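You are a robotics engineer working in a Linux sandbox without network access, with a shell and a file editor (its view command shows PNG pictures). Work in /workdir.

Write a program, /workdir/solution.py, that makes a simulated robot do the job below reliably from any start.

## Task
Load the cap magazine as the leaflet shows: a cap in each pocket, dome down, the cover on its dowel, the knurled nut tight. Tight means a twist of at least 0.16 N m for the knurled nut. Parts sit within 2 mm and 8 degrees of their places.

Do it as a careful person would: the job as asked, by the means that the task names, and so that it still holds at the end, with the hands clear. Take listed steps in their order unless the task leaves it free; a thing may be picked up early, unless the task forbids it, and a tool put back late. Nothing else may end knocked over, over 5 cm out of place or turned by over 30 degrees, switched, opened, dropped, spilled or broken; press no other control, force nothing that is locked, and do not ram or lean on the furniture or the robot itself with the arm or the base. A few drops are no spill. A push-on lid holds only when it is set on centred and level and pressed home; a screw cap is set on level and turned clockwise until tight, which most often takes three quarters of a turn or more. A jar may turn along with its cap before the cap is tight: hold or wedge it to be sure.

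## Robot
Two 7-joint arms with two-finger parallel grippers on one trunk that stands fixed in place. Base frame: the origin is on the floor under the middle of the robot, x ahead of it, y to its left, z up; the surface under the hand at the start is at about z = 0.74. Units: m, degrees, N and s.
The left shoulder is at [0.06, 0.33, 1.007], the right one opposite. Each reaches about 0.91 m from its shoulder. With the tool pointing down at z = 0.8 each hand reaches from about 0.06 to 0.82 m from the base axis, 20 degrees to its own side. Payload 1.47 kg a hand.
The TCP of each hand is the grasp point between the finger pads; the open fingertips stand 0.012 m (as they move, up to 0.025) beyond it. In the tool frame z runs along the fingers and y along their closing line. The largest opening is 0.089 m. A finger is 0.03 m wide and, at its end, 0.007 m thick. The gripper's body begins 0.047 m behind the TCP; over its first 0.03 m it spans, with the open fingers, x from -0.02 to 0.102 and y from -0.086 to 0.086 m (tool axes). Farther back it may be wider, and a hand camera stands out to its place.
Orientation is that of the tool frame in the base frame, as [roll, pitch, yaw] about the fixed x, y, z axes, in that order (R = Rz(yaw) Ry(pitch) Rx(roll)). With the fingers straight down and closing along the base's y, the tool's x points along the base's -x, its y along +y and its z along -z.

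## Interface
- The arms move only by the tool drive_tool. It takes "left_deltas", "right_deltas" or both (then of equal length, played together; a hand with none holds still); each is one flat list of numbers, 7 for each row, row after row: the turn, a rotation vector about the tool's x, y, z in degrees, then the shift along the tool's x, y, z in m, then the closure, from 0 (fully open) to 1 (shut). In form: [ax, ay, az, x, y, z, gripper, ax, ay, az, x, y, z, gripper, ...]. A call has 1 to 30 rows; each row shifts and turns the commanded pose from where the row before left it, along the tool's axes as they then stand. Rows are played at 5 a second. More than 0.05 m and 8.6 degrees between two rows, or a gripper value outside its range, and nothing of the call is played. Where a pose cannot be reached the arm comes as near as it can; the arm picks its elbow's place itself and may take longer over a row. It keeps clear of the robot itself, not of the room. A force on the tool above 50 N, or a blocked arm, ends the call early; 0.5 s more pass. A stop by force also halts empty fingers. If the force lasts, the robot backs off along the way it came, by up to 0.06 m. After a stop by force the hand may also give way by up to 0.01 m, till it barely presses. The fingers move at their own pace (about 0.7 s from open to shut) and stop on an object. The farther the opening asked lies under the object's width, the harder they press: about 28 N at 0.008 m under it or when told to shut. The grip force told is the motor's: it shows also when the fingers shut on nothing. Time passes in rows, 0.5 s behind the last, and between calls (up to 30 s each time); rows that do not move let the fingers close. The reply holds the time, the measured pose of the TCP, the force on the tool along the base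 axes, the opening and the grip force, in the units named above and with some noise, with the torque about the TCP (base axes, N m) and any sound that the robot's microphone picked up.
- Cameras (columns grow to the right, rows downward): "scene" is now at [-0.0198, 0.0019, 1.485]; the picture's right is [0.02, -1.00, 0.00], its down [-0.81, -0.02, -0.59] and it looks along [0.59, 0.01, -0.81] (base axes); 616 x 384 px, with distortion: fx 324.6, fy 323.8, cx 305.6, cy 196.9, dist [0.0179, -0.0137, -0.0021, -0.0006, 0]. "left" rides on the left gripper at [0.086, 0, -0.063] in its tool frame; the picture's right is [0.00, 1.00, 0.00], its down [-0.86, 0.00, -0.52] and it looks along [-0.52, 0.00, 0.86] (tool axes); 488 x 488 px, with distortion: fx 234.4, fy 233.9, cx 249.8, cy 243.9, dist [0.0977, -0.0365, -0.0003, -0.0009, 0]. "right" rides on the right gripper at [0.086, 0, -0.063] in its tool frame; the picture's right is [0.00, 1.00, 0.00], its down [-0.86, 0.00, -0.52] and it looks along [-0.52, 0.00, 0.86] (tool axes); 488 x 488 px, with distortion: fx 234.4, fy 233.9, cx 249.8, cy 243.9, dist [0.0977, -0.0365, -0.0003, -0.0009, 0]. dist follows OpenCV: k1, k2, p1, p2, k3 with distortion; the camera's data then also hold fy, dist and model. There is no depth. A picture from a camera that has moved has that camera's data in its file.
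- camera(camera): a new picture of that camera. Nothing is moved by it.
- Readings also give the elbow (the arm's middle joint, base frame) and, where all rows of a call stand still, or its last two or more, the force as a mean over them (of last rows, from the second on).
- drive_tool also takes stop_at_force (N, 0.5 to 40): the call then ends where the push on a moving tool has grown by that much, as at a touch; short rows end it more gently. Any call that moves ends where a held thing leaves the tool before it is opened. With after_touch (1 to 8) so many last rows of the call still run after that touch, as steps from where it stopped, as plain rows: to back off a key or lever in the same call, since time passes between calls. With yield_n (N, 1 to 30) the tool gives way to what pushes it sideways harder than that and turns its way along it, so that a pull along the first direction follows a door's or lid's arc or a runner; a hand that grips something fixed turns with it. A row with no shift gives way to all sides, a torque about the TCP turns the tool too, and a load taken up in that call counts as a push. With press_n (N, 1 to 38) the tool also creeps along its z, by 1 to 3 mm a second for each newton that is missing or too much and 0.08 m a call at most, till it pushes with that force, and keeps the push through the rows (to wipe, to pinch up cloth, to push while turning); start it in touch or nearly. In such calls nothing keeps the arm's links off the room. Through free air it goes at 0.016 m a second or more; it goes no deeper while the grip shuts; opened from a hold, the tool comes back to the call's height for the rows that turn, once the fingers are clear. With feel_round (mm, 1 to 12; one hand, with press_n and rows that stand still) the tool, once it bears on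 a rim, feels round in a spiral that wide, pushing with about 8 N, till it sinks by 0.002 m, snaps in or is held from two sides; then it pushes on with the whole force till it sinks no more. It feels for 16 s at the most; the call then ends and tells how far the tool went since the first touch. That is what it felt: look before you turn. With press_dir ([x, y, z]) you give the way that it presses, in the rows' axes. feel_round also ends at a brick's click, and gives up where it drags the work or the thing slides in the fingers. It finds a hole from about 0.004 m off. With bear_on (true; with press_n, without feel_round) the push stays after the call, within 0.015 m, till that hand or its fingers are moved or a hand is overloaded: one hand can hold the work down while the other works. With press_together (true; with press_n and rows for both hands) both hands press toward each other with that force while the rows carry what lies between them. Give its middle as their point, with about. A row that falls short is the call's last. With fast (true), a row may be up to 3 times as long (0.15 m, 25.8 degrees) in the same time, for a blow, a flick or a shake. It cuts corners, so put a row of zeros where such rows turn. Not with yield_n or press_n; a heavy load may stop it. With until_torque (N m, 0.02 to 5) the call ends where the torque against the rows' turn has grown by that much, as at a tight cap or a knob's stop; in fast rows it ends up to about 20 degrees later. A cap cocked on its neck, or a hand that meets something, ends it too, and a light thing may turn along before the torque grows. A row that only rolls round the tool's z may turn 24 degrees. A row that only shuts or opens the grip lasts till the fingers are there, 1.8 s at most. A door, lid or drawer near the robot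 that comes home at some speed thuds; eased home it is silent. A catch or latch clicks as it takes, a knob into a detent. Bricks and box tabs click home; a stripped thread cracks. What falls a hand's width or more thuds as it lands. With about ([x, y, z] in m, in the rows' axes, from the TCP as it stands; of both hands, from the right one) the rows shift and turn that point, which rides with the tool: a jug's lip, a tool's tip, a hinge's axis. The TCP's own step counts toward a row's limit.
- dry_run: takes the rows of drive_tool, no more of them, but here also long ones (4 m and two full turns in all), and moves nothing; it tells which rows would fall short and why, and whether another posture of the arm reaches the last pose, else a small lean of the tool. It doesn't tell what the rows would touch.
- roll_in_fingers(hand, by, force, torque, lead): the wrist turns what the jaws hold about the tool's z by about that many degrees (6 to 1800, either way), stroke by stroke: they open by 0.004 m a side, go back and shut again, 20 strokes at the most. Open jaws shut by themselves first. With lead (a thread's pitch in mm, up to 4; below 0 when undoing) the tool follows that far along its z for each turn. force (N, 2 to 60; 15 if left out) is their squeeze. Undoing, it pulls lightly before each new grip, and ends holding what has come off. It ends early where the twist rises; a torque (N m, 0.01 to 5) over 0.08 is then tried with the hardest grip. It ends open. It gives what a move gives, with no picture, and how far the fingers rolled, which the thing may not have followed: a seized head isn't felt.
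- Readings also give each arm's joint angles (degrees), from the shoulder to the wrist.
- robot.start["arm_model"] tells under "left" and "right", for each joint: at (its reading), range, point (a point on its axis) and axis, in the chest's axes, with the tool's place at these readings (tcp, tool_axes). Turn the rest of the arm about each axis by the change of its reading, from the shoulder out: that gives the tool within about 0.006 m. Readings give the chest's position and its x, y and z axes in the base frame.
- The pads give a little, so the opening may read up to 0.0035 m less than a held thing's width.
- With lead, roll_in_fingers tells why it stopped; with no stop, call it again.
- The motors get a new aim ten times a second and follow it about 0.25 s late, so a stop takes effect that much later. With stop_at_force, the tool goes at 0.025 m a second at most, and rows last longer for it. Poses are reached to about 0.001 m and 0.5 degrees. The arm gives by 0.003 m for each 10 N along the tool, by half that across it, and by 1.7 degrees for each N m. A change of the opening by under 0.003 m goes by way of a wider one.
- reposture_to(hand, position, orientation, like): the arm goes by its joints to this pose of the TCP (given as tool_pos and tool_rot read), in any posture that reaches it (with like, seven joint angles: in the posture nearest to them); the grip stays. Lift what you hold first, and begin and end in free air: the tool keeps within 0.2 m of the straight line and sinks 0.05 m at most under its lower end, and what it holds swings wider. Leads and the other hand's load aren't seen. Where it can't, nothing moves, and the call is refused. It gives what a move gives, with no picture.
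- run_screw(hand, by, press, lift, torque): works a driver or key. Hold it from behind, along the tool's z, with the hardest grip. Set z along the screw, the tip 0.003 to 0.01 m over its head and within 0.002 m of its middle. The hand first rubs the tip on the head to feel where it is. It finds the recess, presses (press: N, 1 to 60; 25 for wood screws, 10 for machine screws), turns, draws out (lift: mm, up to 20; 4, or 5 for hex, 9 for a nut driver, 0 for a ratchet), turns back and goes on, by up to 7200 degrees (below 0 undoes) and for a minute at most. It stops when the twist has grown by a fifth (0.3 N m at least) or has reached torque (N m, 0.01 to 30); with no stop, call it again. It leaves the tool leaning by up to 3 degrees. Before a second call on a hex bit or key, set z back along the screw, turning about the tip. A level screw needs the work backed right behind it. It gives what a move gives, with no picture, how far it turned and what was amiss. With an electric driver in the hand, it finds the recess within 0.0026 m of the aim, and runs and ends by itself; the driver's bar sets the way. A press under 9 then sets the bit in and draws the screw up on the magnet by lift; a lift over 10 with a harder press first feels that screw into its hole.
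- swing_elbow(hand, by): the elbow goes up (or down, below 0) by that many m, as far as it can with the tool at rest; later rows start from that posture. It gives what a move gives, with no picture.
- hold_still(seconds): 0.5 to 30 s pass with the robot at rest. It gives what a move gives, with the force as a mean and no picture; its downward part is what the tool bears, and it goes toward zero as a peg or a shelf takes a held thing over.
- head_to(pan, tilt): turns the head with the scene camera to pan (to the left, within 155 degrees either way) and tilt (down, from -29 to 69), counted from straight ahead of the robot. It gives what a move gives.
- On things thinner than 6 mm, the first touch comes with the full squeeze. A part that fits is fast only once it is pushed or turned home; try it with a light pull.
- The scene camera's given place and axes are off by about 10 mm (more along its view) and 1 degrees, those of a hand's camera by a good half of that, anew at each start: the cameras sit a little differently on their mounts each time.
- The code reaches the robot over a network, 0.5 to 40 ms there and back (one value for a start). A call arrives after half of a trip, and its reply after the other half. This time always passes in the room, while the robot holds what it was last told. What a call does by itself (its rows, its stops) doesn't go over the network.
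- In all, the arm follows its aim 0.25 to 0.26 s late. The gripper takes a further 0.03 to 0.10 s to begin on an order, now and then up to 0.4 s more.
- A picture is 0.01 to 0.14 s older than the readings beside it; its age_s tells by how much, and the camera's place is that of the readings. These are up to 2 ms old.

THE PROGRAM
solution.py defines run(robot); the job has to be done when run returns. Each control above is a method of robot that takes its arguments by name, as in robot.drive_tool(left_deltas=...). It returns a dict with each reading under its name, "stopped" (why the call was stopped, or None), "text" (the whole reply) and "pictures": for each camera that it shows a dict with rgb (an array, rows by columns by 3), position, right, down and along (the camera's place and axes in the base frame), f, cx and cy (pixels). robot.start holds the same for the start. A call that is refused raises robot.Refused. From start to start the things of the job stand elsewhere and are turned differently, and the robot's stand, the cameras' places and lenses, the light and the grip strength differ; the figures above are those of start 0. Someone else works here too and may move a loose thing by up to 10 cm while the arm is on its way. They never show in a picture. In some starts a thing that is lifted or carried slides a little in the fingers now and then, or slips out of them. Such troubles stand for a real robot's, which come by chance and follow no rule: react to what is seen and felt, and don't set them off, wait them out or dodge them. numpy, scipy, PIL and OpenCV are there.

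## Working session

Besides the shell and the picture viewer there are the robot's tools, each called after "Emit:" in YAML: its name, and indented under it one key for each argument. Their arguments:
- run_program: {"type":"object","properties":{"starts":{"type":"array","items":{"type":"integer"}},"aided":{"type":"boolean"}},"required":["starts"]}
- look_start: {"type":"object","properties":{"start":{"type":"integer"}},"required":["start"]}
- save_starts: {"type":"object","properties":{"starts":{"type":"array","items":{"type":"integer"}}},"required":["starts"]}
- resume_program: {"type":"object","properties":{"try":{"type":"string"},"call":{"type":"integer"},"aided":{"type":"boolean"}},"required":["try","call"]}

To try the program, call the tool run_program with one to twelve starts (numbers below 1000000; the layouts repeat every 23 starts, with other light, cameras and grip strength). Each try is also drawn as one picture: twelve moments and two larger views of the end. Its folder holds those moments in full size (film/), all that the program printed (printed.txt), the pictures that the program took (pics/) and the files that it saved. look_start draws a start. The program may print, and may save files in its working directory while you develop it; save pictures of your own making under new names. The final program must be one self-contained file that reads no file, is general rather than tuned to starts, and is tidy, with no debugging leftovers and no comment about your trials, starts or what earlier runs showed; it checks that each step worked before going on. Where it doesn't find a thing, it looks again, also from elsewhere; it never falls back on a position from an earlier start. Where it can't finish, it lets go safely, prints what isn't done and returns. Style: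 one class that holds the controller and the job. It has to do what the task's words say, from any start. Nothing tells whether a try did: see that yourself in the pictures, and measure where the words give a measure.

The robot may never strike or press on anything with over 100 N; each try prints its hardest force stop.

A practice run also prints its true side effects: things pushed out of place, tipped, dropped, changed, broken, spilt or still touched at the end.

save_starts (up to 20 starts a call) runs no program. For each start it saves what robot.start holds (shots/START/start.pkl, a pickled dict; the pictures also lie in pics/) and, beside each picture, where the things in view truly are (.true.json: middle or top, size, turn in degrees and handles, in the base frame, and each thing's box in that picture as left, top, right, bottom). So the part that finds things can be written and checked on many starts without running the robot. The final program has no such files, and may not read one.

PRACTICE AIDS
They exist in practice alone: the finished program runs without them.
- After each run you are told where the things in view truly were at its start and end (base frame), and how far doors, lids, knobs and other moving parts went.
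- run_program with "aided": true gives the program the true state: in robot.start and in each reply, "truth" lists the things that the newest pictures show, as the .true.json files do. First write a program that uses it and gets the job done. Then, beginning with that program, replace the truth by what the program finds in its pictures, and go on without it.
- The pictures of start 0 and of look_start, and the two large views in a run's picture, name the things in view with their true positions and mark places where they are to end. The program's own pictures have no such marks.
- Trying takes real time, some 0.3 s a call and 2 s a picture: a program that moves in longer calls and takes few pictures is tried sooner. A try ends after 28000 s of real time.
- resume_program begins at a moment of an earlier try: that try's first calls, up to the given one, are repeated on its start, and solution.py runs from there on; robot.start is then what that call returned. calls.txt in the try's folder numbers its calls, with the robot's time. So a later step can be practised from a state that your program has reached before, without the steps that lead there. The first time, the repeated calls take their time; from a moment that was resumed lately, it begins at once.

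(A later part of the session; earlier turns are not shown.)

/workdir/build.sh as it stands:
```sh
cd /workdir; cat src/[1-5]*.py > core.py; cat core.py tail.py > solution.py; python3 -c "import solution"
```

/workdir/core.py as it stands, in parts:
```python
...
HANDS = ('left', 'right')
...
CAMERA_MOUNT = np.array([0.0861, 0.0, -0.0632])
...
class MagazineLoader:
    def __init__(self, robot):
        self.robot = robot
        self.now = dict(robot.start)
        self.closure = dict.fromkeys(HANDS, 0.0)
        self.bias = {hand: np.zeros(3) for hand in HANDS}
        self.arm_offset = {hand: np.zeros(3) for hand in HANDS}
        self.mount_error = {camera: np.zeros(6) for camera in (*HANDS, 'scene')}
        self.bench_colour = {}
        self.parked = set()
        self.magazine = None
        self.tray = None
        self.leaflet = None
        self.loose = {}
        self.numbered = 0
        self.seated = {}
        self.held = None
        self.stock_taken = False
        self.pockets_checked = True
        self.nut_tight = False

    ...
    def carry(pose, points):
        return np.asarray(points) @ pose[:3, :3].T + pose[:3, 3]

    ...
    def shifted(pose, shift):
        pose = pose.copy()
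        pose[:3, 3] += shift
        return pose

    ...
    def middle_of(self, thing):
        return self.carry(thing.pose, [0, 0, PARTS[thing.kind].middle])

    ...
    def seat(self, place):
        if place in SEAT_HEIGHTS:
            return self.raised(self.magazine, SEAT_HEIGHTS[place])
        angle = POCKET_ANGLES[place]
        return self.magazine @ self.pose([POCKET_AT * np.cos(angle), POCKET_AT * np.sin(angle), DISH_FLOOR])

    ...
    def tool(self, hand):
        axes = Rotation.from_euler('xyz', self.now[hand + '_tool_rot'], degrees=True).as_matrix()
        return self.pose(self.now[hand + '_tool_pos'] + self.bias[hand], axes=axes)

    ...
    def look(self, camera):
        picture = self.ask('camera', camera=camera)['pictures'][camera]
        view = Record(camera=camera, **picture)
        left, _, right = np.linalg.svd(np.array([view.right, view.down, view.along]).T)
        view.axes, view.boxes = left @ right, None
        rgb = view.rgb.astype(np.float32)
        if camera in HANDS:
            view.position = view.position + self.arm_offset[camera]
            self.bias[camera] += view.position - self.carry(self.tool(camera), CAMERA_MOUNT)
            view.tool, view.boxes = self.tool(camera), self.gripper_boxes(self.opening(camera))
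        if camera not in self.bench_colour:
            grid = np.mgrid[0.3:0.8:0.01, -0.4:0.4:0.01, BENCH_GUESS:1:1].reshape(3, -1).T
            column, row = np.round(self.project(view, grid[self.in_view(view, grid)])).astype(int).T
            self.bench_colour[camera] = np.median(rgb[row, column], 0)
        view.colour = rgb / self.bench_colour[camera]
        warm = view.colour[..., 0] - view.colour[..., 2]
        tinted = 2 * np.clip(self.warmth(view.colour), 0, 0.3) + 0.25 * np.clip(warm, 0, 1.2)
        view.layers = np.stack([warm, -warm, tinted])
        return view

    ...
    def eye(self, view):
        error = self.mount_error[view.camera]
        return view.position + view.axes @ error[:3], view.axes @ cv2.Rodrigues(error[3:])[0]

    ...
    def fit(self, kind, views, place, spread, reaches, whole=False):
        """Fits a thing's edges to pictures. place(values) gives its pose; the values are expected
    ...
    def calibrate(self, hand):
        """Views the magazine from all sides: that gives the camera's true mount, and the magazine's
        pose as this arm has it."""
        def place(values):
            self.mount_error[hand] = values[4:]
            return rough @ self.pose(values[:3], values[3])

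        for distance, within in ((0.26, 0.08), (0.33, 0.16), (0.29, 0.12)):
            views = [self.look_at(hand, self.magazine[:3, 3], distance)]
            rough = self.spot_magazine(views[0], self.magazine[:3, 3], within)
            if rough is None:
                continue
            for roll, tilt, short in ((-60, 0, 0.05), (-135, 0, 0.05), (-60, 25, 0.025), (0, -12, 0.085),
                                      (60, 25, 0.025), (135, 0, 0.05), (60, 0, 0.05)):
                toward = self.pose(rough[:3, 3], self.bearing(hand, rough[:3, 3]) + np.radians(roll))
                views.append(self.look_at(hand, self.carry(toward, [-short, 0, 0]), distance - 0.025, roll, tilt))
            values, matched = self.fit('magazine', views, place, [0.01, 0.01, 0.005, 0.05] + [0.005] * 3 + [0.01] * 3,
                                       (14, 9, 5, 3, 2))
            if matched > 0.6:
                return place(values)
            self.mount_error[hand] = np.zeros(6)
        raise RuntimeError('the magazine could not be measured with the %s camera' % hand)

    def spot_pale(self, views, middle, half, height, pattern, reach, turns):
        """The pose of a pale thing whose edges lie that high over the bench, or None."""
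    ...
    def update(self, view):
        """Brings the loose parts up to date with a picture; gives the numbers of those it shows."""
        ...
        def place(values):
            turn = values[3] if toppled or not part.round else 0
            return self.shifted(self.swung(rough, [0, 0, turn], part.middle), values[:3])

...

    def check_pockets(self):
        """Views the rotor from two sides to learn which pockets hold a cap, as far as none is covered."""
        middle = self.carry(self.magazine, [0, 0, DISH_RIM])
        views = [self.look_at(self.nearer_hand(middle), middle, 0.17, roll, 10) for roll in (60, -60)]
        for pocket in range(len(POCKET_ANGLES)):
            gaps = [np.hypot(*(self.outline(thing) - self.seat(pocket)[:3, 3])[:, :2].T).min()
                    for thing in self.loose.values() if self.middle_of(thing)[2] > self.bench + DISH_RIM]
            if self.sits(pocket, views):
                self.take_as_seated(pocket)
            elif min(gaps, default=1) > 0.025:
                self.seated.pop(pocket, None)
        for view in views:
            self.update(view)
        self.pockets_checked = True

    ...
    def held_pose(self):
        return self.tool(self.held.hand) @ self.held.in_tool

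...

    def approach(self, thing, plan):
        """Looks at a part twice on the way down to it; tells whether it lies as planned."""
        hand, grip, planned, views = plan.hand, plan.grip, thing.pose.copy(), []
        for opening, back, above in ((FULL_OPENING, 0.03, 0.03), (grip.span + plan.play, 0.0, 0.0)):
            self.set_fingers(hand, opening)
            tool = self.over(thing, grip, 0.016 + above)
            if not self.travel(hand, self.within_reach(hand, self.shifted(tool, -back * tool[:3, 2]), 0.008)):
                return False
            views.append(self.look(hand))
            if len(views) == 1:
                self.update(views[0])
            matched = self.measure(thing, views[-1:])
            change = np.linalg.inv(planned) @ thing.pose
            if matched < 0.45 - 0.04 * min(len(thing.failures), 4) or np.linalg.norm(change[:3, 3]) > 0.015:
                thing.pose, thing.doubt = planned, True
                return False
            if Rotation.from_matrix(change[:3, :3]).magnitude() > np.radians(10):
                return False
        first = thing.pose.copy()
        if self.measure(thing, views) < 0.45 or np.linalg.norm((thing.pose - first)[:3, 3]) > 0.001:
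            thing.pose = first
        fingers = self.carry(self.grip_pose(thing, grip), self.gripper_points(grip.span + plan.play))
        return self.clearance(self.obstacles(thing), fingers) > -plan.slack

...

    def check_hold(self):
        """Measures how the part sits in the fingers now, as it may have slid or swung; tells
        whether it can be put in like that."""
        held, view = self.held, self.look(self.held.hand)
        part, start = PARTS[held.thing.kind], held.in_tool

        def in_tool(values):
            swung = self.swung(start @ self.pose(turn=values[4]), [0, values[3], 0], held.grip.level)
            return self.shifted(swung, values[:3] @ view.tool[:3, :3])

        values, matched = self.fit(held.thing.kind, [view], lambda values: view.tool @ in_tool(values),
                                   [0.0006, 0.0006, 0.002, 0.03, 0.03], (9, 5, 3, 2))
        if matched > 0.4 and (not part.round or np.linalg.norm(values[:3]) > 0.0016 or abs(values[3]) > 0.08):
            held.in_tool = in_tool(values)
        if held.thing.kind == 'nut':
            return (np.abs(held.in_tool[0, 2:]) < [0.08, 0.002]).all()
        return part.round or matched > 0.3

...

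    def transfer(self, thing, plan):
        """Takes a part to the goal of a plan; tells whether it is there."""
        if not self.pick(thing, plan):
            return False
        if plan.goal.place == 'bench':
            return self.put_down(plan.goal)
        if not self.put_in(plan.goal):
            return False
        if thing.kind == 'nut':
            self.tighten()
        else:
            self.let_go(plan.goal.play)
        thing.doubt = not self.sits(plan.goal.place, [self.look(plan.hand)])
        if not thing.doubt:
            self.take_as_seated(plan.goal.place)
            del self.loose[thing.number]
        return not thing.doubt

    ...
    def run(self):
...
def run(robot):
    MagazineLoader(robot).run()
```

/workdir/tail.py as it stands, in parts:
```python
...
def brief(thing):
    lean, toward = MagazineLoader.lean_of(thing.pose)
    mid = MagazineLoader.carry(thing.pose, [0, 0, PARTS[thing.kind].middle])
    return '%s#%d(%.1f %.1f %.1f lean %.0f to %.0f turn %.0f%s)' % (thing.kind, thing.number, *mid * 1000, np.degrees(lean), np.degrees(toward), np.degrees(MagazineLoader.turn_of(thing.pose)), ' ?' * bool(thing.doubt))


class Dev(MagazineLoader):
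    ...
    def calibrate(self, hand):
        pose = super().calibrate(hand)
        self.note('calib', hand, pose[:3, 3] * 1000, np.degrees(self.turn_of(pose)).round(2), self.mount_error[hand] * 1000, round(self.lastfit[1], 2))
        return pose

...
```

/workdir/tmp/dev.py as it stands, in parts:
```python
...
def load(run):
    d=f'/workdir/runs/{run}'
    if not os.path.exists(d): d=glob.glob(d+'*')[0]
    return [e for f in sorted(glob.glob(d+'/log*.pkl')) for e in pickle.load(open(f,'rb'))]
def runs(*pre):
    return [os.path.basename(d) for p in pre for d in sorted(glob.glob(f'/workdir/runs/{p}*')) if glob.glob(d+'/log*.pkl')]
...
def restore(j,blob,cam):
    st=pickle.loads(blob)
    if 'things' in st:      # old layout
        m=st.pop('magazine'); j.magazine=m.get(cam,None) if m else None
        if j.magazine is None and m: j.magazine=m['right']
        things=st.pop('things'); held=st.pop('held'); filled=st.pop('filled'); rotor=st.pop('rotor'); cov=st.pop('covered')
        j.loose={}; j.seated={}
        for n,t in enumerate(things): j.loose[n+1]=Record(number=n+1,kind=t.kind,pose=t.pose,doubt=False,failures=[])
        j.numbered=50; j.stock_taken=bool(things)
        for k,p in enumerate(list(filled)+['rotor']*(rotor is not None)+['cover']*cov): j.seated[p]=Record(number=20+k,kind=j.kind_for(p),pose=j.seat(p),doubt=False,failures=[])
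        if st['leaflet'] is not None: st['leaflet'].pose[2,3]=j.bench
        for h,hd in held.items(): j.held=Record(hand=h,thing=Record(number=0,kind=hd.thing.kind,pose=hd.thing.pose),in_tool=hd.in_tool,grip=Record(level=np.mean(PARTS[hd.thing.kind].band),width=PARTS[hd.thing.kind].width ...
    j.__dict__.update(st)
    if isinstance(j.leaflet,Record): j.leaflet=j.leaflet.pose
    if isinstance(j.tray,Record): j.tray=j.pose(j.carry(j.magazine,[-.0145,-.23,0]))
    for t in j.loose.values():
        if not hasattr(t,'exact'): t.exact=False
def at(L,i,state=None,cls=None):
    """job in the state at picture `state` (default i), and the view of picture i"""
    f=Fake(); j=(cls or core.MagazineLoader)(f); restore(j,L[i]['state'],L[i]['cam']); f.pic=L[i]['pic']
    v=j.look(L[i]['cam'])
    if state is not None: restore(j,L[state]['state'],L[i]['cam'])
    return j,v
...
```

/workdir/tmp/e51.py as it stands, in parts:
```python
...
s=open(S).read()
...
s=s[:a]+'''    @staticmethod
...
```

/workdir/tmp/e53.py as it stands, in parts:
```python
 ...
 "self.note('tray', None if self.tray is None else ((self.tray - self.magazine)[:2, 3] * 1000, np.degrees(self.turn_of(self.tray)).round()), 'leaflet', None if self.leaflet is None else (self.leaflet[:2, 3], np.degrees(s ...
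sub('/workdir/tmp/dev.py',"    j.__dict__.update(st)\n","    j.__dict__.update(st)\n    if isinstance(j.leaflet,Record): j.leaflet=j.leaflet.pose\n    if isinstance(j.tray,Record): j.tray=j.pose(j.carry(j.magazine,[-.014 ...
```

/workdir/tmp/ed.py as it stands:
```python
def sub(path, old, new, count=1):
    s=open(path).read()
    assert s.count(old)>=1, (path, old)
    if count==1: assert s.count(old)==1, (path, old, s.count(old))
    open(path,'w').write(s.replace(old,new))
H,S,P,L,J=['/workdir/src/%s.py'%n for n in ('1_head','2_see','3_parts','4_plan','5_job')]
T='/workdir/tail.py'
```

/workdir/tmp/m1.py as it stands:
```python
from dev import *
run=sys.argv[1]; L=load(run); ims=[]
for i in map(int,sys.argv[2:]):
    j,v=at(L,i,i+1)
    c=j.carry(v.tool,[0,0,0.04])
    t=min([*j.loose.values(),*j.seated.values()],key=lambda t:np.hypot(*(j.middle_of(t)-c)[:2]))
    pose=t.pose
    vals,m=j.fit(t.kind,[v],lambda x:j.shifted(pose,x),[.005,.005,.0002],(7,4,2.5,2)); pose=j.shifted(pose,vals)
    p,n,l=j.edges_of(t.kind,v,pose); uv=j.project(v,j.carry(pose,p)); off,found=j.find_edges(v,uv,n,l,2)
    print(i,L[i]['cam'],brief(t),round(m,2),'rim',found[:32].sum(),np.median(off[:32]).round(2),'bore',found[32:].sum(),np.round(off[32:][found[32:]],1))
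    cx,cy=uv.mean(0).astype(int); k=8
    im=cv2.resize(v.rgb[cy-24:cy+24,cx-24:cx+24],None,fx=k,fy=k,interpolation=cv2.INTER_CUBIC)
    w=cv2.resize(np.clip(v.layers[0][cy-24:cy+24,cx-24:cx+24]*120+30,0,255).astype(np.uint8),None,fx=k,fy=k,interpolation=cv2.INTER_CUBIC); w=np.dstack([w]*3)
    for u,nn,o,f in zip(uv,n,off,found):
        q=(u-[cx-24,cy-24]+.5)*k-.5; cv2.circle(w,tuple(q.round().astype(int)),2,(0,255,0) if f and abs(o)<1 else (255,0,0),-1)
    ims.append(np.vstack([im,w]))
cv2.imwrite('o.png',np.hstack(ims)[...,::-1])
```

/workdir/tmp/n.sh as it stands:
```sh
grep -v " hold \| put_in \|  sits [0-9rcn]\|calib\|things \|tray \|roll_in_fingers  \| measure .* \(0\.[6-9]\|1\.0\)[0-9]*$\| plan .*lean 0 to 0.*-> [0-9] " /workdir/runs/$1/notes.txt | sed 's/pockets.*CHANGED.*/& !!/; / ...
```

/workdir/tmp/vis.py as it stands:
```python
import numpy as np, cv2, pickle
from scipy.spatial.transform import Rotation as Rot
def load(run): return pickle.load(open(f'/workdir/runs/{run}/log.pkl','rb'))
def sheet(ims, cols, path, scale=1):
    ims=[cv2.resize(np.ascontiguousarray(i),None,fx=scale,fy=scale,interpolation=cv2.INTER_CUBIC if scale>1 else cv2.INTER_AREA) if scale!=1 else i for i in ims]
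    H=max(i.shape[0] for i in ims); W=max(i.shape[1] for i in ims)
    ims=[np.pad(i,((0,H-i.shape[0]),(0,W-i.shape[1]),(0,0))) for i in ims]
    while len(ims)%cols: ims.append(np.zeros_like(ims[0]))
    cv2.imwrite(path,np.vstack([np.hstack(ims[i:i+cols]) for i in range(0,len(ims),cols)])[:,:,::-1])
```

View /workdir/tmp/o1.png

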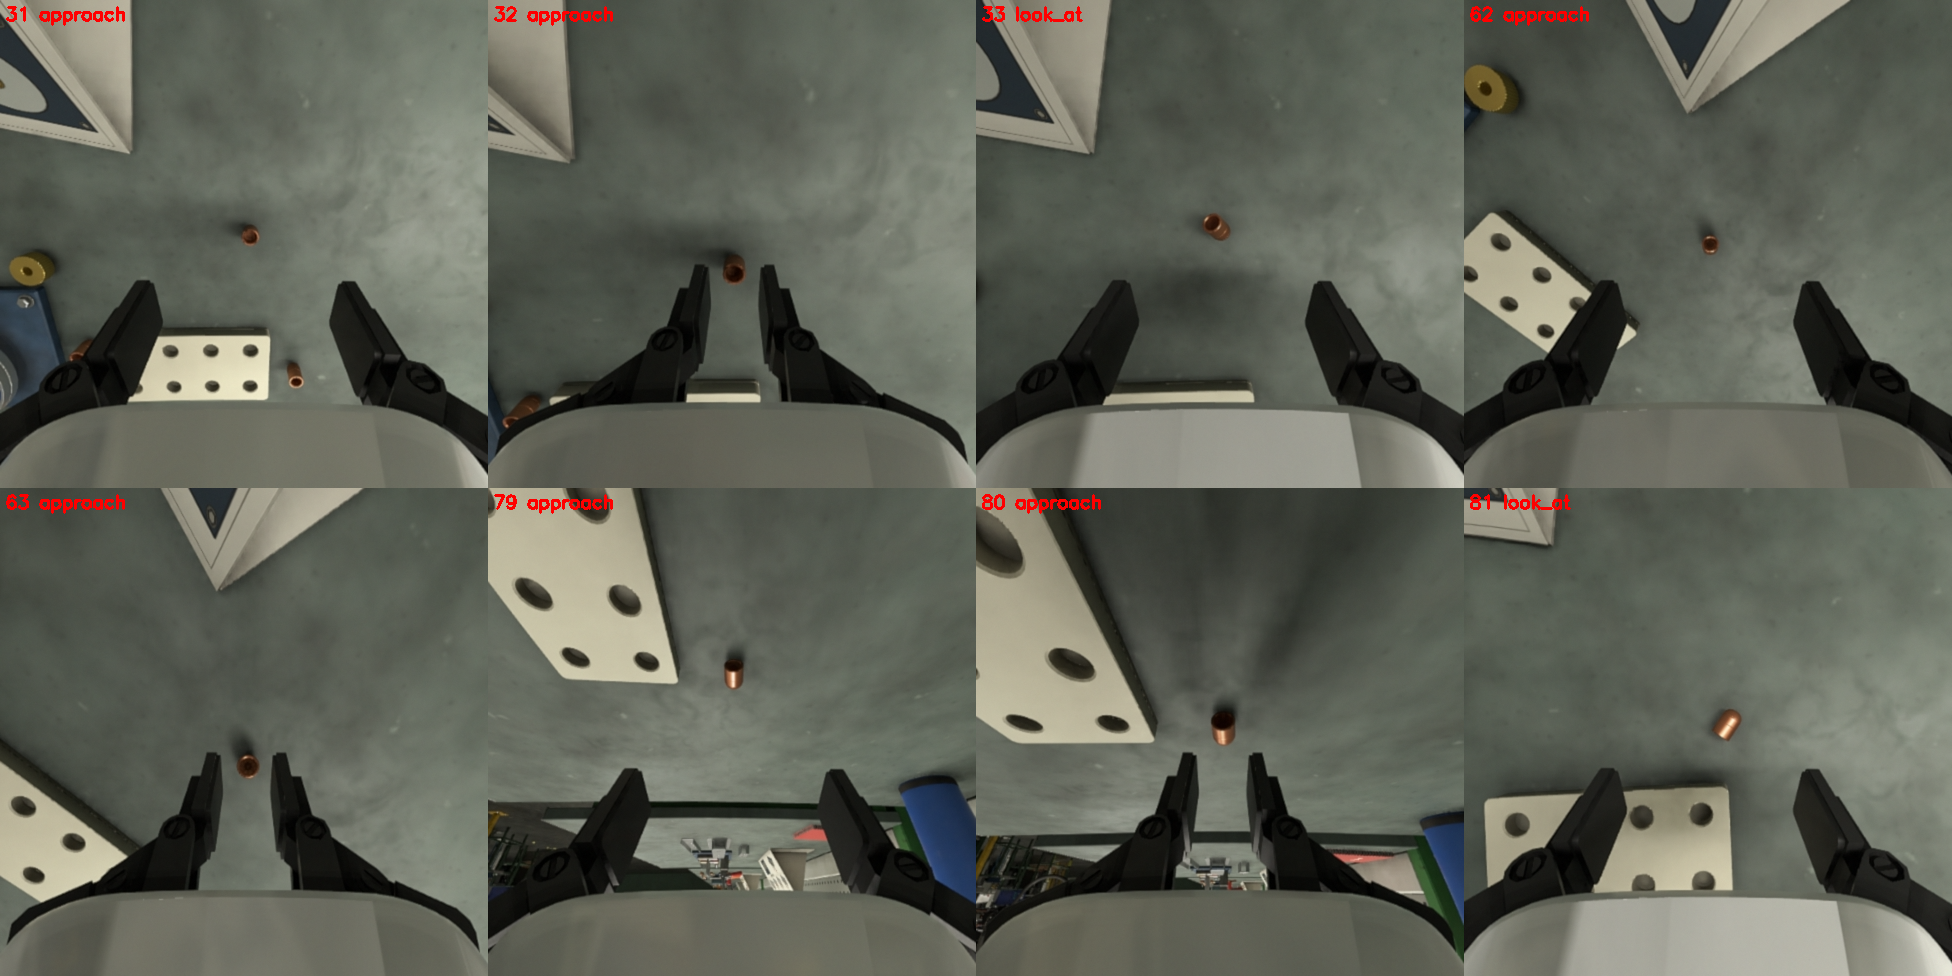

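```bash
cd /workdir/tmp; cat > b1.py <<'EOF'
from dev import *
from scipy.spatial.transform import Rotation as R
from multiprocessing import Pool
def one(run):
    L=load(run); out=run
    for hand in ('right','left'):
        A=[];b=[];rot=[]
        for i,e in enumerate(L):
            if e['cam']!=hand: continue
            now=pickle.loads(e['state'])['now']; ax=R.from_euler('xyz',now[hand+'_tool_rot'],degrees=True).as_matrix()
            d=np.array(e['pic']['position'])-now[hand+'_tool_pos']-ax@core.CAMERA_MOUNT
            A.append(np.c_[np.eye(3),ax]); b.append(d)
            C=np.array([e['pic']['right'],e['pic']['down'],e['pic']['along']]).T; rot.append(R.from_matrix(ax.T@C).as_rotvec(degrees=True))
        A=np.vstack(A); b=np.concatenate(b); x=np.linalg.lstsq(A,b,rcond=None)[0]; res=(A@x-b).reshape(-1,3)
        me=pickle.loads(L[-1]['state'])['mount_error'][hand]
        out+='\n   %5s base %s tool %s res %s | err %s rot %s'%(hand,(x[:3]*1000).round(1),(x[3:]*1000).round(1),(res.std(0)*1000).round(2),(me[:3]*1000).round(1),np.mean(rot,0).round(1))
    return out
with Pool(2) as p:
    for o in p.imap(one,runs(*sys.argv[1:])): print(o)
EOF
python b1.py 020_start0 021 023
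```

```text
020_start0
   right base [-0.1 -0.2  0.3] tool [ 0.1 -0.  -0. ] res [0.16 0.16 0.18] | err [-0.4  6.4 -2.7] rot [-24.4 -24.3  87.5]
    left base [-0.8  0.5  1. ] tool [0.1 0.  0.1] res [0.15 0.14 0.16] | err [-1.2 -0.2 -6.1] rot [-24.4 -24.4  87.5]
021_start101
   right base [ 0.1 -0.1  0.1] tool [ 0.1  0.1 -0. ] res [0.16 0.18 0.14] | err [-3.5 -4.6  3.1] rot [-24.4 -24.4  87.5]
    left base [-0.6 -0.5  0.8] tool [ 0.1 -0.1  0.1] res [0.16 0.11 0.16] | err [-0.5  1.7 -3.8] rot [-24.4 -24.4  87.5]
021_start17
   right base [0.2 0.1 0.3] tool [ 0.1 -0.1  0.1] res [0.18 0.14 0.18] | err [ 1.5 -0.7 -7.4] rot [-24.5 -24.4  87.5]
    left base [ 0.5 -0.6  0.6] tool [ 0.  -0.  -0.1] res [0.19 0.18 0.17] | err [ 4.1 -2.1 -4.6] rot [-24.4 -24.3  87.5]
021_start18
   right base [-0.2 -0.2  0.4] tool [0.1 0.  0.1] res [0.15 0.15 0.14] | err [ 6.1 -8.5 -6.2] rot [-24.3 -24.4  87.5]
    left base [-0.5  0.4  0.8] tool [0.1 0.  0.2] res [0.16 0.14 0.16] | err [ 2.6 -0.   0.9] rot [-24.3 -24.5  87.5]
021_start19
   right base [ 0.2 -0.1  0.3] tool [ 0.2  0.  -0. ] res [0.19 0.14 0.2 ] | err [-0.1  0.7  3. ] rot [-24.4 -24.4  87.7]
    left base [-0.7 -0.6  0.8] tool [ 0.2 -0.   0. ] res [0.15 0.14 0.15] | err [ 4.3 -1.6 -9. ] rot [-24.4 -24.4  87.7]
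021_start20
   right base [0.  0.2 0.4] tool [ 0.1 -0.   0.1] res [0.15 0.16 0.18] | err [ 2.8 -2.7 -1.3] rot [-24.5 -24.4  87.5]
    left base [ 0.9 -0.1  0.6] tool [ 0.1  0.  -0.2] res [0.19 0.19 0.14] | err [  3.2  -2.2 -12.6] rot [-24.4 -24.3  87.5]
021_start202
   right base [ 0.1 -0.1  0.4] tool [-4.2 -0.1  7.4] res [0.13 0.15 0.16] | err [  1.8  -4.6 -22.5] rot [-24.5 -24.4  87.6]
    left base [-0.1 -0.7  0.7] tool [ 0.1 -0.   0.1] res [0.16 0.15 0.14] | err [ 5.4  1.  -3.7] rot [-24.4 -24.4  87.6]
021_start21
   right base [-0.2 -0.1  0.3] tool [ 0.1  0.  -0. ] res [0.17 0.15 0.14] | err [ -5.6  -1.9 -11.3] rot [-24.4 -24.5  87.6]
    left base [-0.3  0.6  0.9] tool [-0.  -0.1  0.1] res [0.16 0.12 0.14] | err [-3.6  0.9 -0.5] rot [-24.5 -24.4  87.6]
021_start22
   right base [0.  0.2 0.4] tool [ 0.1 -0.   0.1] res [0.14 0.15 0.17] | err [-2.5  2.   2.8] rot [-24.4 -24.3  87.6]
    left base [0.7 0.  0.8] tool [ 0.1 -0.  -0. ] res [0.16 0.15 0.17] | err [ 3.2 -0.5 -3.2] rot [-24.3 -24.4  87.6]
021_start303
   right base [-0.2  0.1  0.5] tool [ 0.  -0.   0.1] res [0.17 0.15 0.15] | err [  3.5   0.5 -13.5] rot [-24.4 -24.5  87.6]
    left base [0.3 0.8 1.1] tool [0.1 0.  0.2] res [0.13 0.12 0.18] | err [ 9.2 -0.3 -6.1] rot [-24.5 -24.5  87.6]
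021_start404
   right base [-0.2  0.   0.4] tool [ 0.  -0.   0.1] res [0.15 0.14 0.18] | err [ 0.   1.8 -3.7] rot [-24.4 -24.4  87.6]
    left base [0.4 0.7 0.7] tool [ 0.2  0.  -0.1] res [0.15 0.14 0.17] | err [ 1.2 -2.2  0.7] rot [-24.4 -24.4  87.6]
023_start23
   right base [ 0.1 -0.2  0.3] tool [ 0.1  0.  -0. ] res [0.2  0.17 0.13] | err [-3.7 -0.   0.1] rot [-24.4 -24.4  87.5]
    left base [-0.8 -0.5  1.1] tool [ 0.  -0.   0.2] res [0.16 0.18 0.15] | err [ 7.9 -3.6 -7. ] rot [-24.4 -24.4  87.6]
023_start24
   right base [-0.1 -0.   0.4] tool [ 0.  -0.   0.2] res [0.15 0.15 0.16] | err [-3.  -2.4  7.1] rot [-24.4 -24.3  87.5]
    left base [0.  0.6 0.7] tool [1.4 0.1 1. ] res [0.12 0.14 0.16] | err [1.5 9.  4.7] rot [-24.4 -24.3  87.5]
023_start25
   right base [0.2 0.2 0.1] tool [ 0.   0.  -0.2] res [0.13 0.19 0.15] | err [ 1.4  2.5 16. ] rot [-24.3 -24.4  87.6]
    left base [ 0.6 -0.6  0.9] tool [0.1 0.  0. ] res [0.13 0.14 0.17] | err [-2.8 -2.3  5. ] rot [-24.4 -24.5  87.6]
023_start26
   right base [0.2 0.2 0.2] tool [-1.5  0.   2.5] res [0.19 0.21 0.13] | err [ -0.2   0.4 -17.4] rot [-24.4 -24.4  87.5]
    left base [ 0.7 -0.6  1. ] tool [ 0.1 -0.   0.1] res [0.13 0.16 0.15] | err [ 0.5 -0.7 -0.6] rot [-24.4 -24.4  87.5]
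023_start27
   right base [ 0.2 -0.1  0.5] tool [ 0.1 -0.   0.2] res [0.15 0.17 0.15] | err [-0.5 -5.   0.1] rot [-24.4 -24.4  87.6]
    left base [-0.2 -0.9  1. ] tool [0.1 0.  0.2] res [0.15 0.15 0.17] | err [ -3.6   1.7 -10.8] rot [-24.4 -24.4  87.6]
023_start28
   right base [-0.1  0.2  0.4] tool [0.1 0.  0.1] res [0.18 0.14 0.15] | err [ 1.2 -5.2  0.6] rot [-24.4 -24.4  87.8]
    left base [0.9 0.2 0.9] tool [ 0.1 -0.1 -0. ] res [0.13 0.13 0.2 ] | err [ 2.2  3.8 -1.5] rot [-24.4 -24.4  87.8]
023_start29
   right base [-0.2 -0.   0.2] tool [ 0.2 -0.  -0.1] res [0.17 0.13 0.13] | err [-0.4  0.7  2.1] rot [-24.4 -24.5  87.6]
    left base [-0.   0.8  0.8] tool [ 0.1 -0.  -0. ] res [0.17 0.16 0.16] | err [-1.8 -1.7 -7.8] rot [-24.4 -24.5  87.6]
023_start30
   right base [-0.1 -0.1  0.4] tool [0.  0.  0.2] res [0.15 0.16 0.17] | err [-0.2 -2.6 -1.4] rot [-24.4 -24.4  87.6]
    left base [-0.6  0.5  0.8] tool [-0.2 -0.   0.6] res [0.17 0.15 0.15] | err [ -2.4   2.4 -14.8] rot [-24.4 -24.4  87.6]
023_start31
   right base [ 0.  -0.2  0.3] tool [-3.4  0.   5.9] res [0.16 0.15 0.16] | err [  1.4   6.8 -21.4] rot [-24.4 -24.4  87.6]
    left base [-0.8 -0.2  0.6] tool [ 0.1 -0.1 -0.1] res [0.11 0.15 0.22] | err [ -1.3   0.9 -10.3] rot [-24.4 -24.4  87.6]
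023_start33
   right base [-0.1  0.2  0.2] tool [ 0.1 -0.1 -0.1] res [0.16 0.17 0.16] | err [ 4.8  1.4 -1.1] rot [-24.4 -24.4  87.6]
    left base [0.7 0.2 0.8] tool [0.2 0.  0.2] res [0.13 0.2  0.23] | err [ 1.3 -5.6  3.1] rot [-24.4 -24.4  87.6]
023_start34
   right base [-0.3 -0.   0.3] tool [ 0.1 -0.  -0. ] res [0.15 0.14 0.17] | err [0.9 3.3 2.8] rot [-24.4 -24.4  87.7]
    left base [-0.2  1.   1.3] tool [0.1 0.  0.5] res [0.14 0.16 0.18] | err [-3.5  5.7  6.8] rot [-24.3 -24.4  87.7]
023_start44
   right base [-0.1 -0.1  0.2] tool [ 0.1  0.  -0. ] res [0.15 0.16 0.15] | err [-0.5 -2.2  2.9] rot [-24.4 -24.4  87.6]
    left base [-0.2  0.6  0.8] tool [ 0.1 -0.1  0.2] res [0.13 0.14 0.12] | err [-1.9 -2.4 -8.4] rot [-24.4 -24.3  87.6]
```

```bash
cd /workdir/tmp; cat > e55.py <<'EOF'
from ed import *
sub(H,"""            self.bias[camera] += view.position - self.carry(self.tool(camera), CAMERA_MOUNT)
""","")
sub(H,"self.now[hand + '_tool_pos'] + self.bias[hand], axes=axes)","self.now[hand + '_tool_pos'] + self.reading_offset[hand] + self.arm_offset[hand], axes=axes)")
sub(H,"        self.bias = {hand: np.zeros(3) for hand in HANDS}\n","        self.reading_offset = {hand: np.zeros(3) for hand in HANDS}\n")
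sub(S,'''        """Views the magazine from all sides: that gives the camera's true mount, and the magazine's
        pose as this arm has it."""
''','''        """Views the magazine from all sides: that gives the camera's true mount, the offset between
        the tool's reading and the camera's, and the magazine's pose as this arm has it."""
''')
sub(S,'''            if matched > 0.6:
                return place(values)
''','''            if matched > 0.6:
                frames = np.vstack([np.c_[np.eye(3), view.tool[:3, :3]] for view in views])
                gaps = np.concatenate([view.position - view.tool[:3, 3] for view in views])
                self.reading_offset[hand] = np.linalg.lstsq(frames, gaps, rcond=None)[0][:3]
                return place(values)
''')
sub(T,"self.mount_error[hand] * 1000, round(self.lastfit[1], 2))","self.mount_error[hand] * 1000, round(self.lastfit[1], 2), 'reading', self.reading_offset[hand] * 1000)")
EOF
python e55.py; sh ../build.sh; awk 'length>120' ../core.py; grep -n "bias\|CAMERA_MOUNT" ../core.py ../tail.py; for s in 44 23 24 25 26 27 28 29 30 33 34; do echo "== $s"; sh n.sh 023_start$s 170 | grep -v "plan rotor.*-> rotor\|plan cover.*-> cover\|plan nut.*-> nut\| pockets$\|rose to the torque\| measure 1 cap.*0\.5"; done
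```

```text
../core.py:21:CAMERA_MOUNT = np.array([0.0861, 0.0, -0.0632])
../core.py:66:        self.bias = {hand: np.zeros(3) for hand in HANDS}
../core.py:272:        return self.pose(self.now[hand + '_tool_pos'] + self.bias[hand], axes=axes)
../core.py:422:            self.bias[camera] += view.position - self.carry(self.tool(camera), CAMERA_MOUNT)
../core.py:438:        tool = self.within_reach(hand, self.pose(camera - axes @ CAMERA_MOUNT, axes=axes))
== 44
103 33 165.8 measure 2 cap#2(699.9 -218.1 752.1 lean 0 to 0 turn 0) 0.54
128 36 191.2 update new ['cap#12(756.1 -423.4 752.0 lean 0 to 0 turn 0 ?)'] missed []
152 40 218.5 update new [] missed ['cap#8(753.3 -432.6 752.0 lean 0 to 0 turn 0 ?)']
156 42 228.0 orient cap#12(754.7 -427.4 752.0 lean 0 to 0 turn -2 ?) 0.83
162 45 243.4 orient cap#8(754.6 -427.7 752.0 lean 0 to 0 turn -7 ?) 0.74
164 46 253.0 measure 1 cap#4(614.1 -212.6 752.0 lean 0 to 0 turn 0) 0.38
164 46 253.0 PICK FAILED cap#4(614.2 -210.2 752.0 lean 0 to 0 turn 0 ?) 0.0888
170 49 265.1 orient cap#4(613.8 -211.4 752.0 lean 0 to 0 turn -6 ?) 0.83
== 23
300 65 387.8 plan nut#8(755.3 16.0 750.5 lean 0 to 0 turn 0) left [-15.  22.  22.] span 0.03 play 0.012 -> bench [ 0.44 -0.04] cost 2.3 cpu 0.9
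321 67 414.2 put_down nut#8(440.4 -41.2 750.5 lean 0 to 0 turn 16)
== 24
== 25
151 41 207.9 reply drive_tool stopped in row 8 (left hand): the held thing left the tool {} 
151 41 207.9 PUT FAILED 7 [-69.803  -7.409  45.921] 0.0
154 42 212.1 update new ['cap#12(457.3 -3.5 752.3 lean 0 to 0 turn 0 ?)'] missed []
162 46 224.9 orient cap#12(456.6 -3.4 748.3 lean 90 to -114 turn -24 ?) 1.0
253 64 340.6 plan cap#12(456.6 -3.4 748.3 lean 90 to -114 turn -24) left [-114.  -25.   65.] span 0.016 play 0.012 -> bench [0.44 0.  ] cost 3.3 cpu 0.1
272 66 375.5 put_down cap#12(439.7 0.8 752.3 lean 0 to 0 turn 147)
339 79 459.9 reply drive_tool stopped in row 3 (left hand): the force on the tool changed by as much as was asked {} 10
340 79 477.0 reply drive_tool  {'the left tool went since the first touch': [-0.0007, 0.0005, -0.0013]} 
== 26
145 41 204.9 measure 1 cap#5(665.9 -152.1 752.5 lean 0 to 0 turn 0) 0.48
145 41 204.9 measure 2 cap#5(665.7 -152.0 752.5 lean 0 to 0 turn 0) 0.53
== 27
275 63 388.0 measure 1 cover#8(698.2 396.0 750.3 lean 0 to 0 turn -126) 0.0
275 63 388.0 PICK FAILED cover#8(698.1 398.4 750.3 lean 0 to 0 turn -125 ?) 0.0452
278 64 392.9 update new ['cover#12(759.8 433.3 750.3 lean 0 to 0 turn -128 ?)'] missed []
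282 66 402.5 orient cover#8(703.4 397.3 762.3 lean 56 to -129 turn -110 ?) 0.09
288 69 416.5 orient cover#12(758.7 432.5 749.3 lean 0 to 0 turn -128 ?) 0.94
== 28
== 29
== 30
97 31 146.1  NOT SEATED 1 [ 0.379 -0.364  2.94  -0.001] 0.57
105 34 166.9 orient cap#2(587.9 -62.4 788.2 lean 18 to -39 turn 6 ?) 0.67
105 34 166.9 CLAIMED sits 1 [ 0.095 -0.641  0.203 -0.008] 0.77
247 58 329.4 reply drive_tool stopped in row 15 (right hand): the held thing left the tool {} 
247 58 329.4 PUT FAILED 5 [ -7.159 -52.881  21.862] 0.0003
250 59 333.3 update new ['cap#12(539.8 -300.6 766.8 lean 0 to 0 turn 0 ?)'] missed []
259 63 349.2 orient cap#12(540.6 -298.5 766.8 lean 0 to 0 turn -18 ?) 0.94
354 81 469.0 measure 1 nut#8(587.4 86.2 750.8 lean 0 to 0 turn 0) 0.54
== 33
55 24 104.8 update new ['cap#12(525.3 -225.0 751.7 lean 0 to 0 turn 0 ?)'] missed []
79 30 140.7 orient cap#12(526.1 -217.5 751.7 lean 0 to 0 turn 5 ?) 0.85
279 68 388.9 plan nut#8(758.7 -29.2 749.7 lean 0 to 0 turn 0) left [-30.  32.  32.] span 0.03 play 0.012 -> bench [0.52 0.04] cost 2.9 cpu 0.9
300 70 414.0 put_down nut#8(520.1 41.0 749.7 lean 0 to 0 turn -2)
== 34
292 64 385.2 reply drive_tool stopped in row 11 (right hand): the force on the tool changed by as much as was asked {} 10
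293 64 391.6 reply drive_tool stopped in row 2 (right hand): it sank and bears again, or is held from two sides {'the right tool went since the first touch': [-0.0009, -0Traceback (most recent call last):
  File "/workdir/tmp/e55.py", line 2, in <module>
    sub(H,"""            self.bias[camera] += view.position - self.carry(self.tool(camera), CAMERA_MOUNT)
    ~~~^^^^^^^^^^^^^^^^^^^^^^^^^^^^^^^^^^^^^^^^^^^^^^^^^^^^^^^^^^^^^^^^^^^^^^^^^^^^^^^^^^^^^^^^^^^^^^^^^^
    ""","")
    ^^^^^^^
  File "/workdir/tmp/ed.py", line 3, in sub
    assert s.count(old)>=1, (path, old)
           ^^^^^^^^^^^^^^^
AssertionError: ('/workdir/src/1_head.py', '            self.bias[camera] += view.position - self.carry(self.tool(camera), CAMERA_MOUNT)\n')
```

```bash
cd /workdir/tmp; sed -i '2s/sub(H,/sub(S,/' e55.py; python e55.py; sh ../build.sh; awk 'length>120' ../core.py; grep -n "bias\|CAMERA_MOUNT\|reading_offset" ../core.py ../tail.py; sed -i "s/' ?' \* bool(thing.doubt))/' ?' * bool(getattr(thing,'doubt',0)))/" dev.py; python - <<'EOF'
from ed import *
sub('/workdir/tmp/dev.py',"    j.__dict__.update(st)\n","    j.__dict__.update(st)\n    if 'bias' in st: j.reading_offset={h:st['bias'][h]-st['arm_offset'][h] for h in st['bias']}\n")
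EOF
python m1.py 023_start44 45 31 32 35; cp o.png o1.png
```

```text
../core.py:21:CAMERA_MOUNT = np.array([0.0861, 0.0, -0.0632])
../core.py:66:        self.reading_offset = {hand: np.zeros(3) for hand in HANDS}
../core.py:272:        return self.pose(self.now[hand + '_tool_pos'] + self.reading_offset[hand] + self.arm_offset[hand], axes=axes)
../core.py:437:        tool = self.within_reach(hand, self.pose(camera - axes @ CAMERA_MOUNT, axes=axes))
../core.py:705:                self.reading_offset[hand] = np.linalg.lstsq(frames, gaps, rcond=None)[0][:3]
../tail.py:51:        self.note('calib', hand, pose[:3, 3] * 1000, np.degrees(self.turn_of(pose)).round(2), self.mount_error[hand] * 1000, round(self.lastfit[1], 2), 'reading', self.reading_offset[hand] * 1000)
45 right cap#4(614.2 -210.2 752.0 lean 0 to 0 turn 0 ?) 0.38 rim 28 0.25 bore 6 [1.4 1.2 0.1 1.2 1.7 1.6]
31 right cap#2(699.8 -218.1 752.0 lean 0 to 0 turn 0) 0.54 rim 32 0.15 bore 10 [0.5 1.2 2.1 2.1 1.8 1.8 1.4 1.2 1.  0.9]
32 right cap#2(699.9 -218.1 752.1 lean 0 to 0 turn 0) 0.55 rim 31 0.56 bore 21 [ 0.2  0.1 -0.   0.1  0.3  0.5  0.7  0.9  1.1  1.4  1.4  2.   2.2  2.1  1.7  1.6  1.3  1.2  0.9  0.6  0.4]
35 right cap#3(695.8 -324.9 752.0 lean 0 to 0 turn 0) 0.59 rim 32 0.16 bore 18 [1.8 1.8 1.9 1.9 1.8 2.  2.1 1.9 2.1 2.  1.7 1.6 1.4 1.4 1.2 0.9 1.2 1.7]
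```

View /workdir/tmp/o1.png

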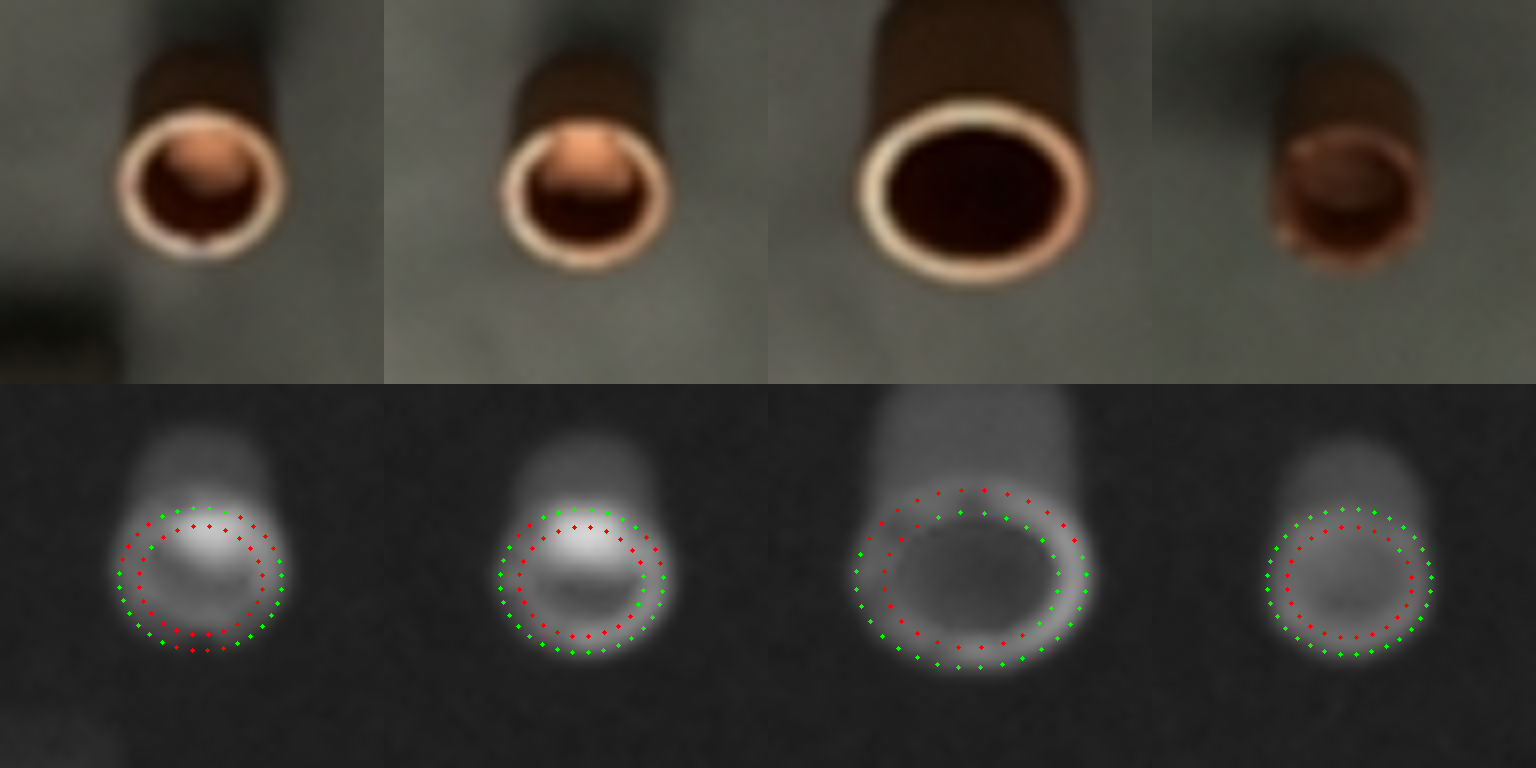

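```bash
cd /workdir/tmp; cat > m4.py <<'EOF'
from dev import *
from multiprocessing import Pool
import json
class V(core.MagazineLoader):
    mode=0
    def edges_of(s,kind,view,pose,whole=False):
        p,n,l=super().edges_of(kind,view,pose,whole)
        if kind=='cap' and not whole and s.mode:
            bore=np.hypot(*p[:,:2].T)<0.007
            l=np.where(bore,3,l)
            if s.mode==2: l=np.where(bore,l,4)
        return p,n,l
def one(run):
    L=load(run); out=[]
    T=json.load(open(glob.glob(f'/workdir/shots/{int(run.split("start")[1])%23}/pics/*scene*.true.json')[0]))['things']
    T=np.array([t['centre'][:2] for t in T if 'cap' in t['name']])
    for i in range(23,min(len(L)-1,100)):
        st=L[i]['stack']
        if L[i]['cam']=='scene': continue
        j,v=at(L,i,cls=V); v.layers=np.vstack([v.layers,[v.colour[...,0],v.colour[...,0]-0.6*v.colour[...,2]]])
        if st[-1]=='approach':
            c=j.carry(v.tool,[0,0,0.04]); t=min(j.loose.values(),key=lambda t:np.hypot(*(j.middle_of(t)-c)[:2]))
            d=np.hypot(*(T-t.pose[:2,3]).T)
            if t.kind!='cap' or t.pose[2,2]<.99 or d.min()>.006: continue
            tr=T[d.argmin()]; items=[('appr2' if L[i-1]['stack'][-1]=='approach' else 'appr1',t.pose,[.005,.005,.0002],(7,4,2.5,2),tr)]
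        elif 'check_pockets' in st:
            items=[('pocket',j.seat(p),[.0004,.0004,.002],(5,3,2),j.seat(p)[:2,3]) for p in range(8) if p in j.seated]
        elif st[-1]=='transfer' and 'rotor' in j.seated and 'cover' not in j.seated:
            k,_=at(L,i+1); items=[('sits',j.seat(p),[.0004,.0004,.002],(5,3,2),j.seat(p)[:2,3]) for p in range(8) if p in k.seated and p not in j.seated]
        elif st[-1]=='check_hold' and j.held.thing.kind=='cap':
            p=j.held_pose(); items=[('hold',p,[.0006,.0006,.002],(9,5,3,2),p[:2,3])]
        else: continue
        for name,pose,spread,reach,tr in items:
            row=[]
            for j.mode in (0,1,2):
                vals,m=j.fit('cap',[v],lambda x:j.shifted(pose,x),spread,reach); row+=[m,*((pose[:2,3]+vals[:2]-tr)*1000),vals[2]*1000]
            out.append((name,row))
    return out
with Pool(2) as p: R=[r for o in p.imap(one,runs(*sys.argv[1:])) for r in o]
for name in ('appr1','appr2','hold','sits','pocket'):
    A=np.array([r for n,r in R if n==name]); print(name,len(A))
    for m in range(3):
        a=A[:,4*m:4*m+4]; print('  mode',m,'matched',np.percentile(a[:,0],[0,2,10,50]).round(2),'xy rms',np.sqrt((a[:,1:3]**2).mean()).round(3),'z',np.percentile(a[:,3],[0,5,50,95,100]).round(2))
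EOF
time python m4.py 021 023
```

```text
appr1 175
  mode 0 matched [0.38 0.53 0.55 0.68] xy rms 0.473 z [-0.    0.01  0.02  0.04  0.05]
  mode 1 matched [0.62 0.76 0.88 1.  ] xy rms 0.449 z [-0.01  0.01  0.03  0.06  0.07]
  mode 2 matched [0.62 0.79 0.89 1.  ] xy rms 0.441 z [-0.02 -0.    0.02  0.04  0.05]
appr2 176
  mode 0 matched [0.48 0.58 0.71 0.96] xy rms 0.452 z [-0.07 -0.01  0.03  0.05  0.08]
  mode 1 matched [0.7  0.88 0.95 1.  ] xy rms 0.463 z [-0.05  0.01  0.09  0.17  0.21]
  mode 2 matched [0.73 0.89 0.96 1.  ] xy rms 0.481 z [-0.06  0.    0.05  0.09  0.14]
hold 174
  mode 0 matched [0.36 0.45 0.57 0.82] xy rms 0.461 z [-2.01 -0.99 -0.04  0.72  1.07]
  mode 1 matched [0.41 0.52 0.57 0.88] xy rms 0.343 z [-1.58 -0.86  0.38  1.29  1.84]
  mode 2 matched [0.36 0.41 0.48 0.81] xy rms 0.329 z [-1.7  -0.71  0.62  1.4   3.6 ]
sits 173
  mode 0 matched [0.52 0.54 0.62 0.86] xy rms 0.356 z [-1.36 -0.65  0.29  0.97  1.92]
  mode 1 matched [0.86 0.91 0.96 1.  ] xy rms 0.39 z [-1.15 -0.5   0.62  1.55  2.11]
  mode 2 matched [0.91 0.95 0.98 1.  ] xy rms 0.36 z [-1.09 -0.53  0.52  1.19  1.84]
pocket 448
  mode 0 matched [0.36 0.46 0.54 0.71] xy rms 0.333 z [-2.33 -0.9   0.14  2.69  4.24]
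  mode 1 matched [0.66 0.77 0.84 0.95] xy rms 0.372 z [-2.45 -0.76  0.55  3.35  5.34]
  mode 2 matched [0.77 0.8  0.84 0.95] xy rms 0.31 z [-2.44 -0.82  0.33  1.86  2.68]
real	0m32.590s
user	1m1.759s
sys	0m1.146s
```

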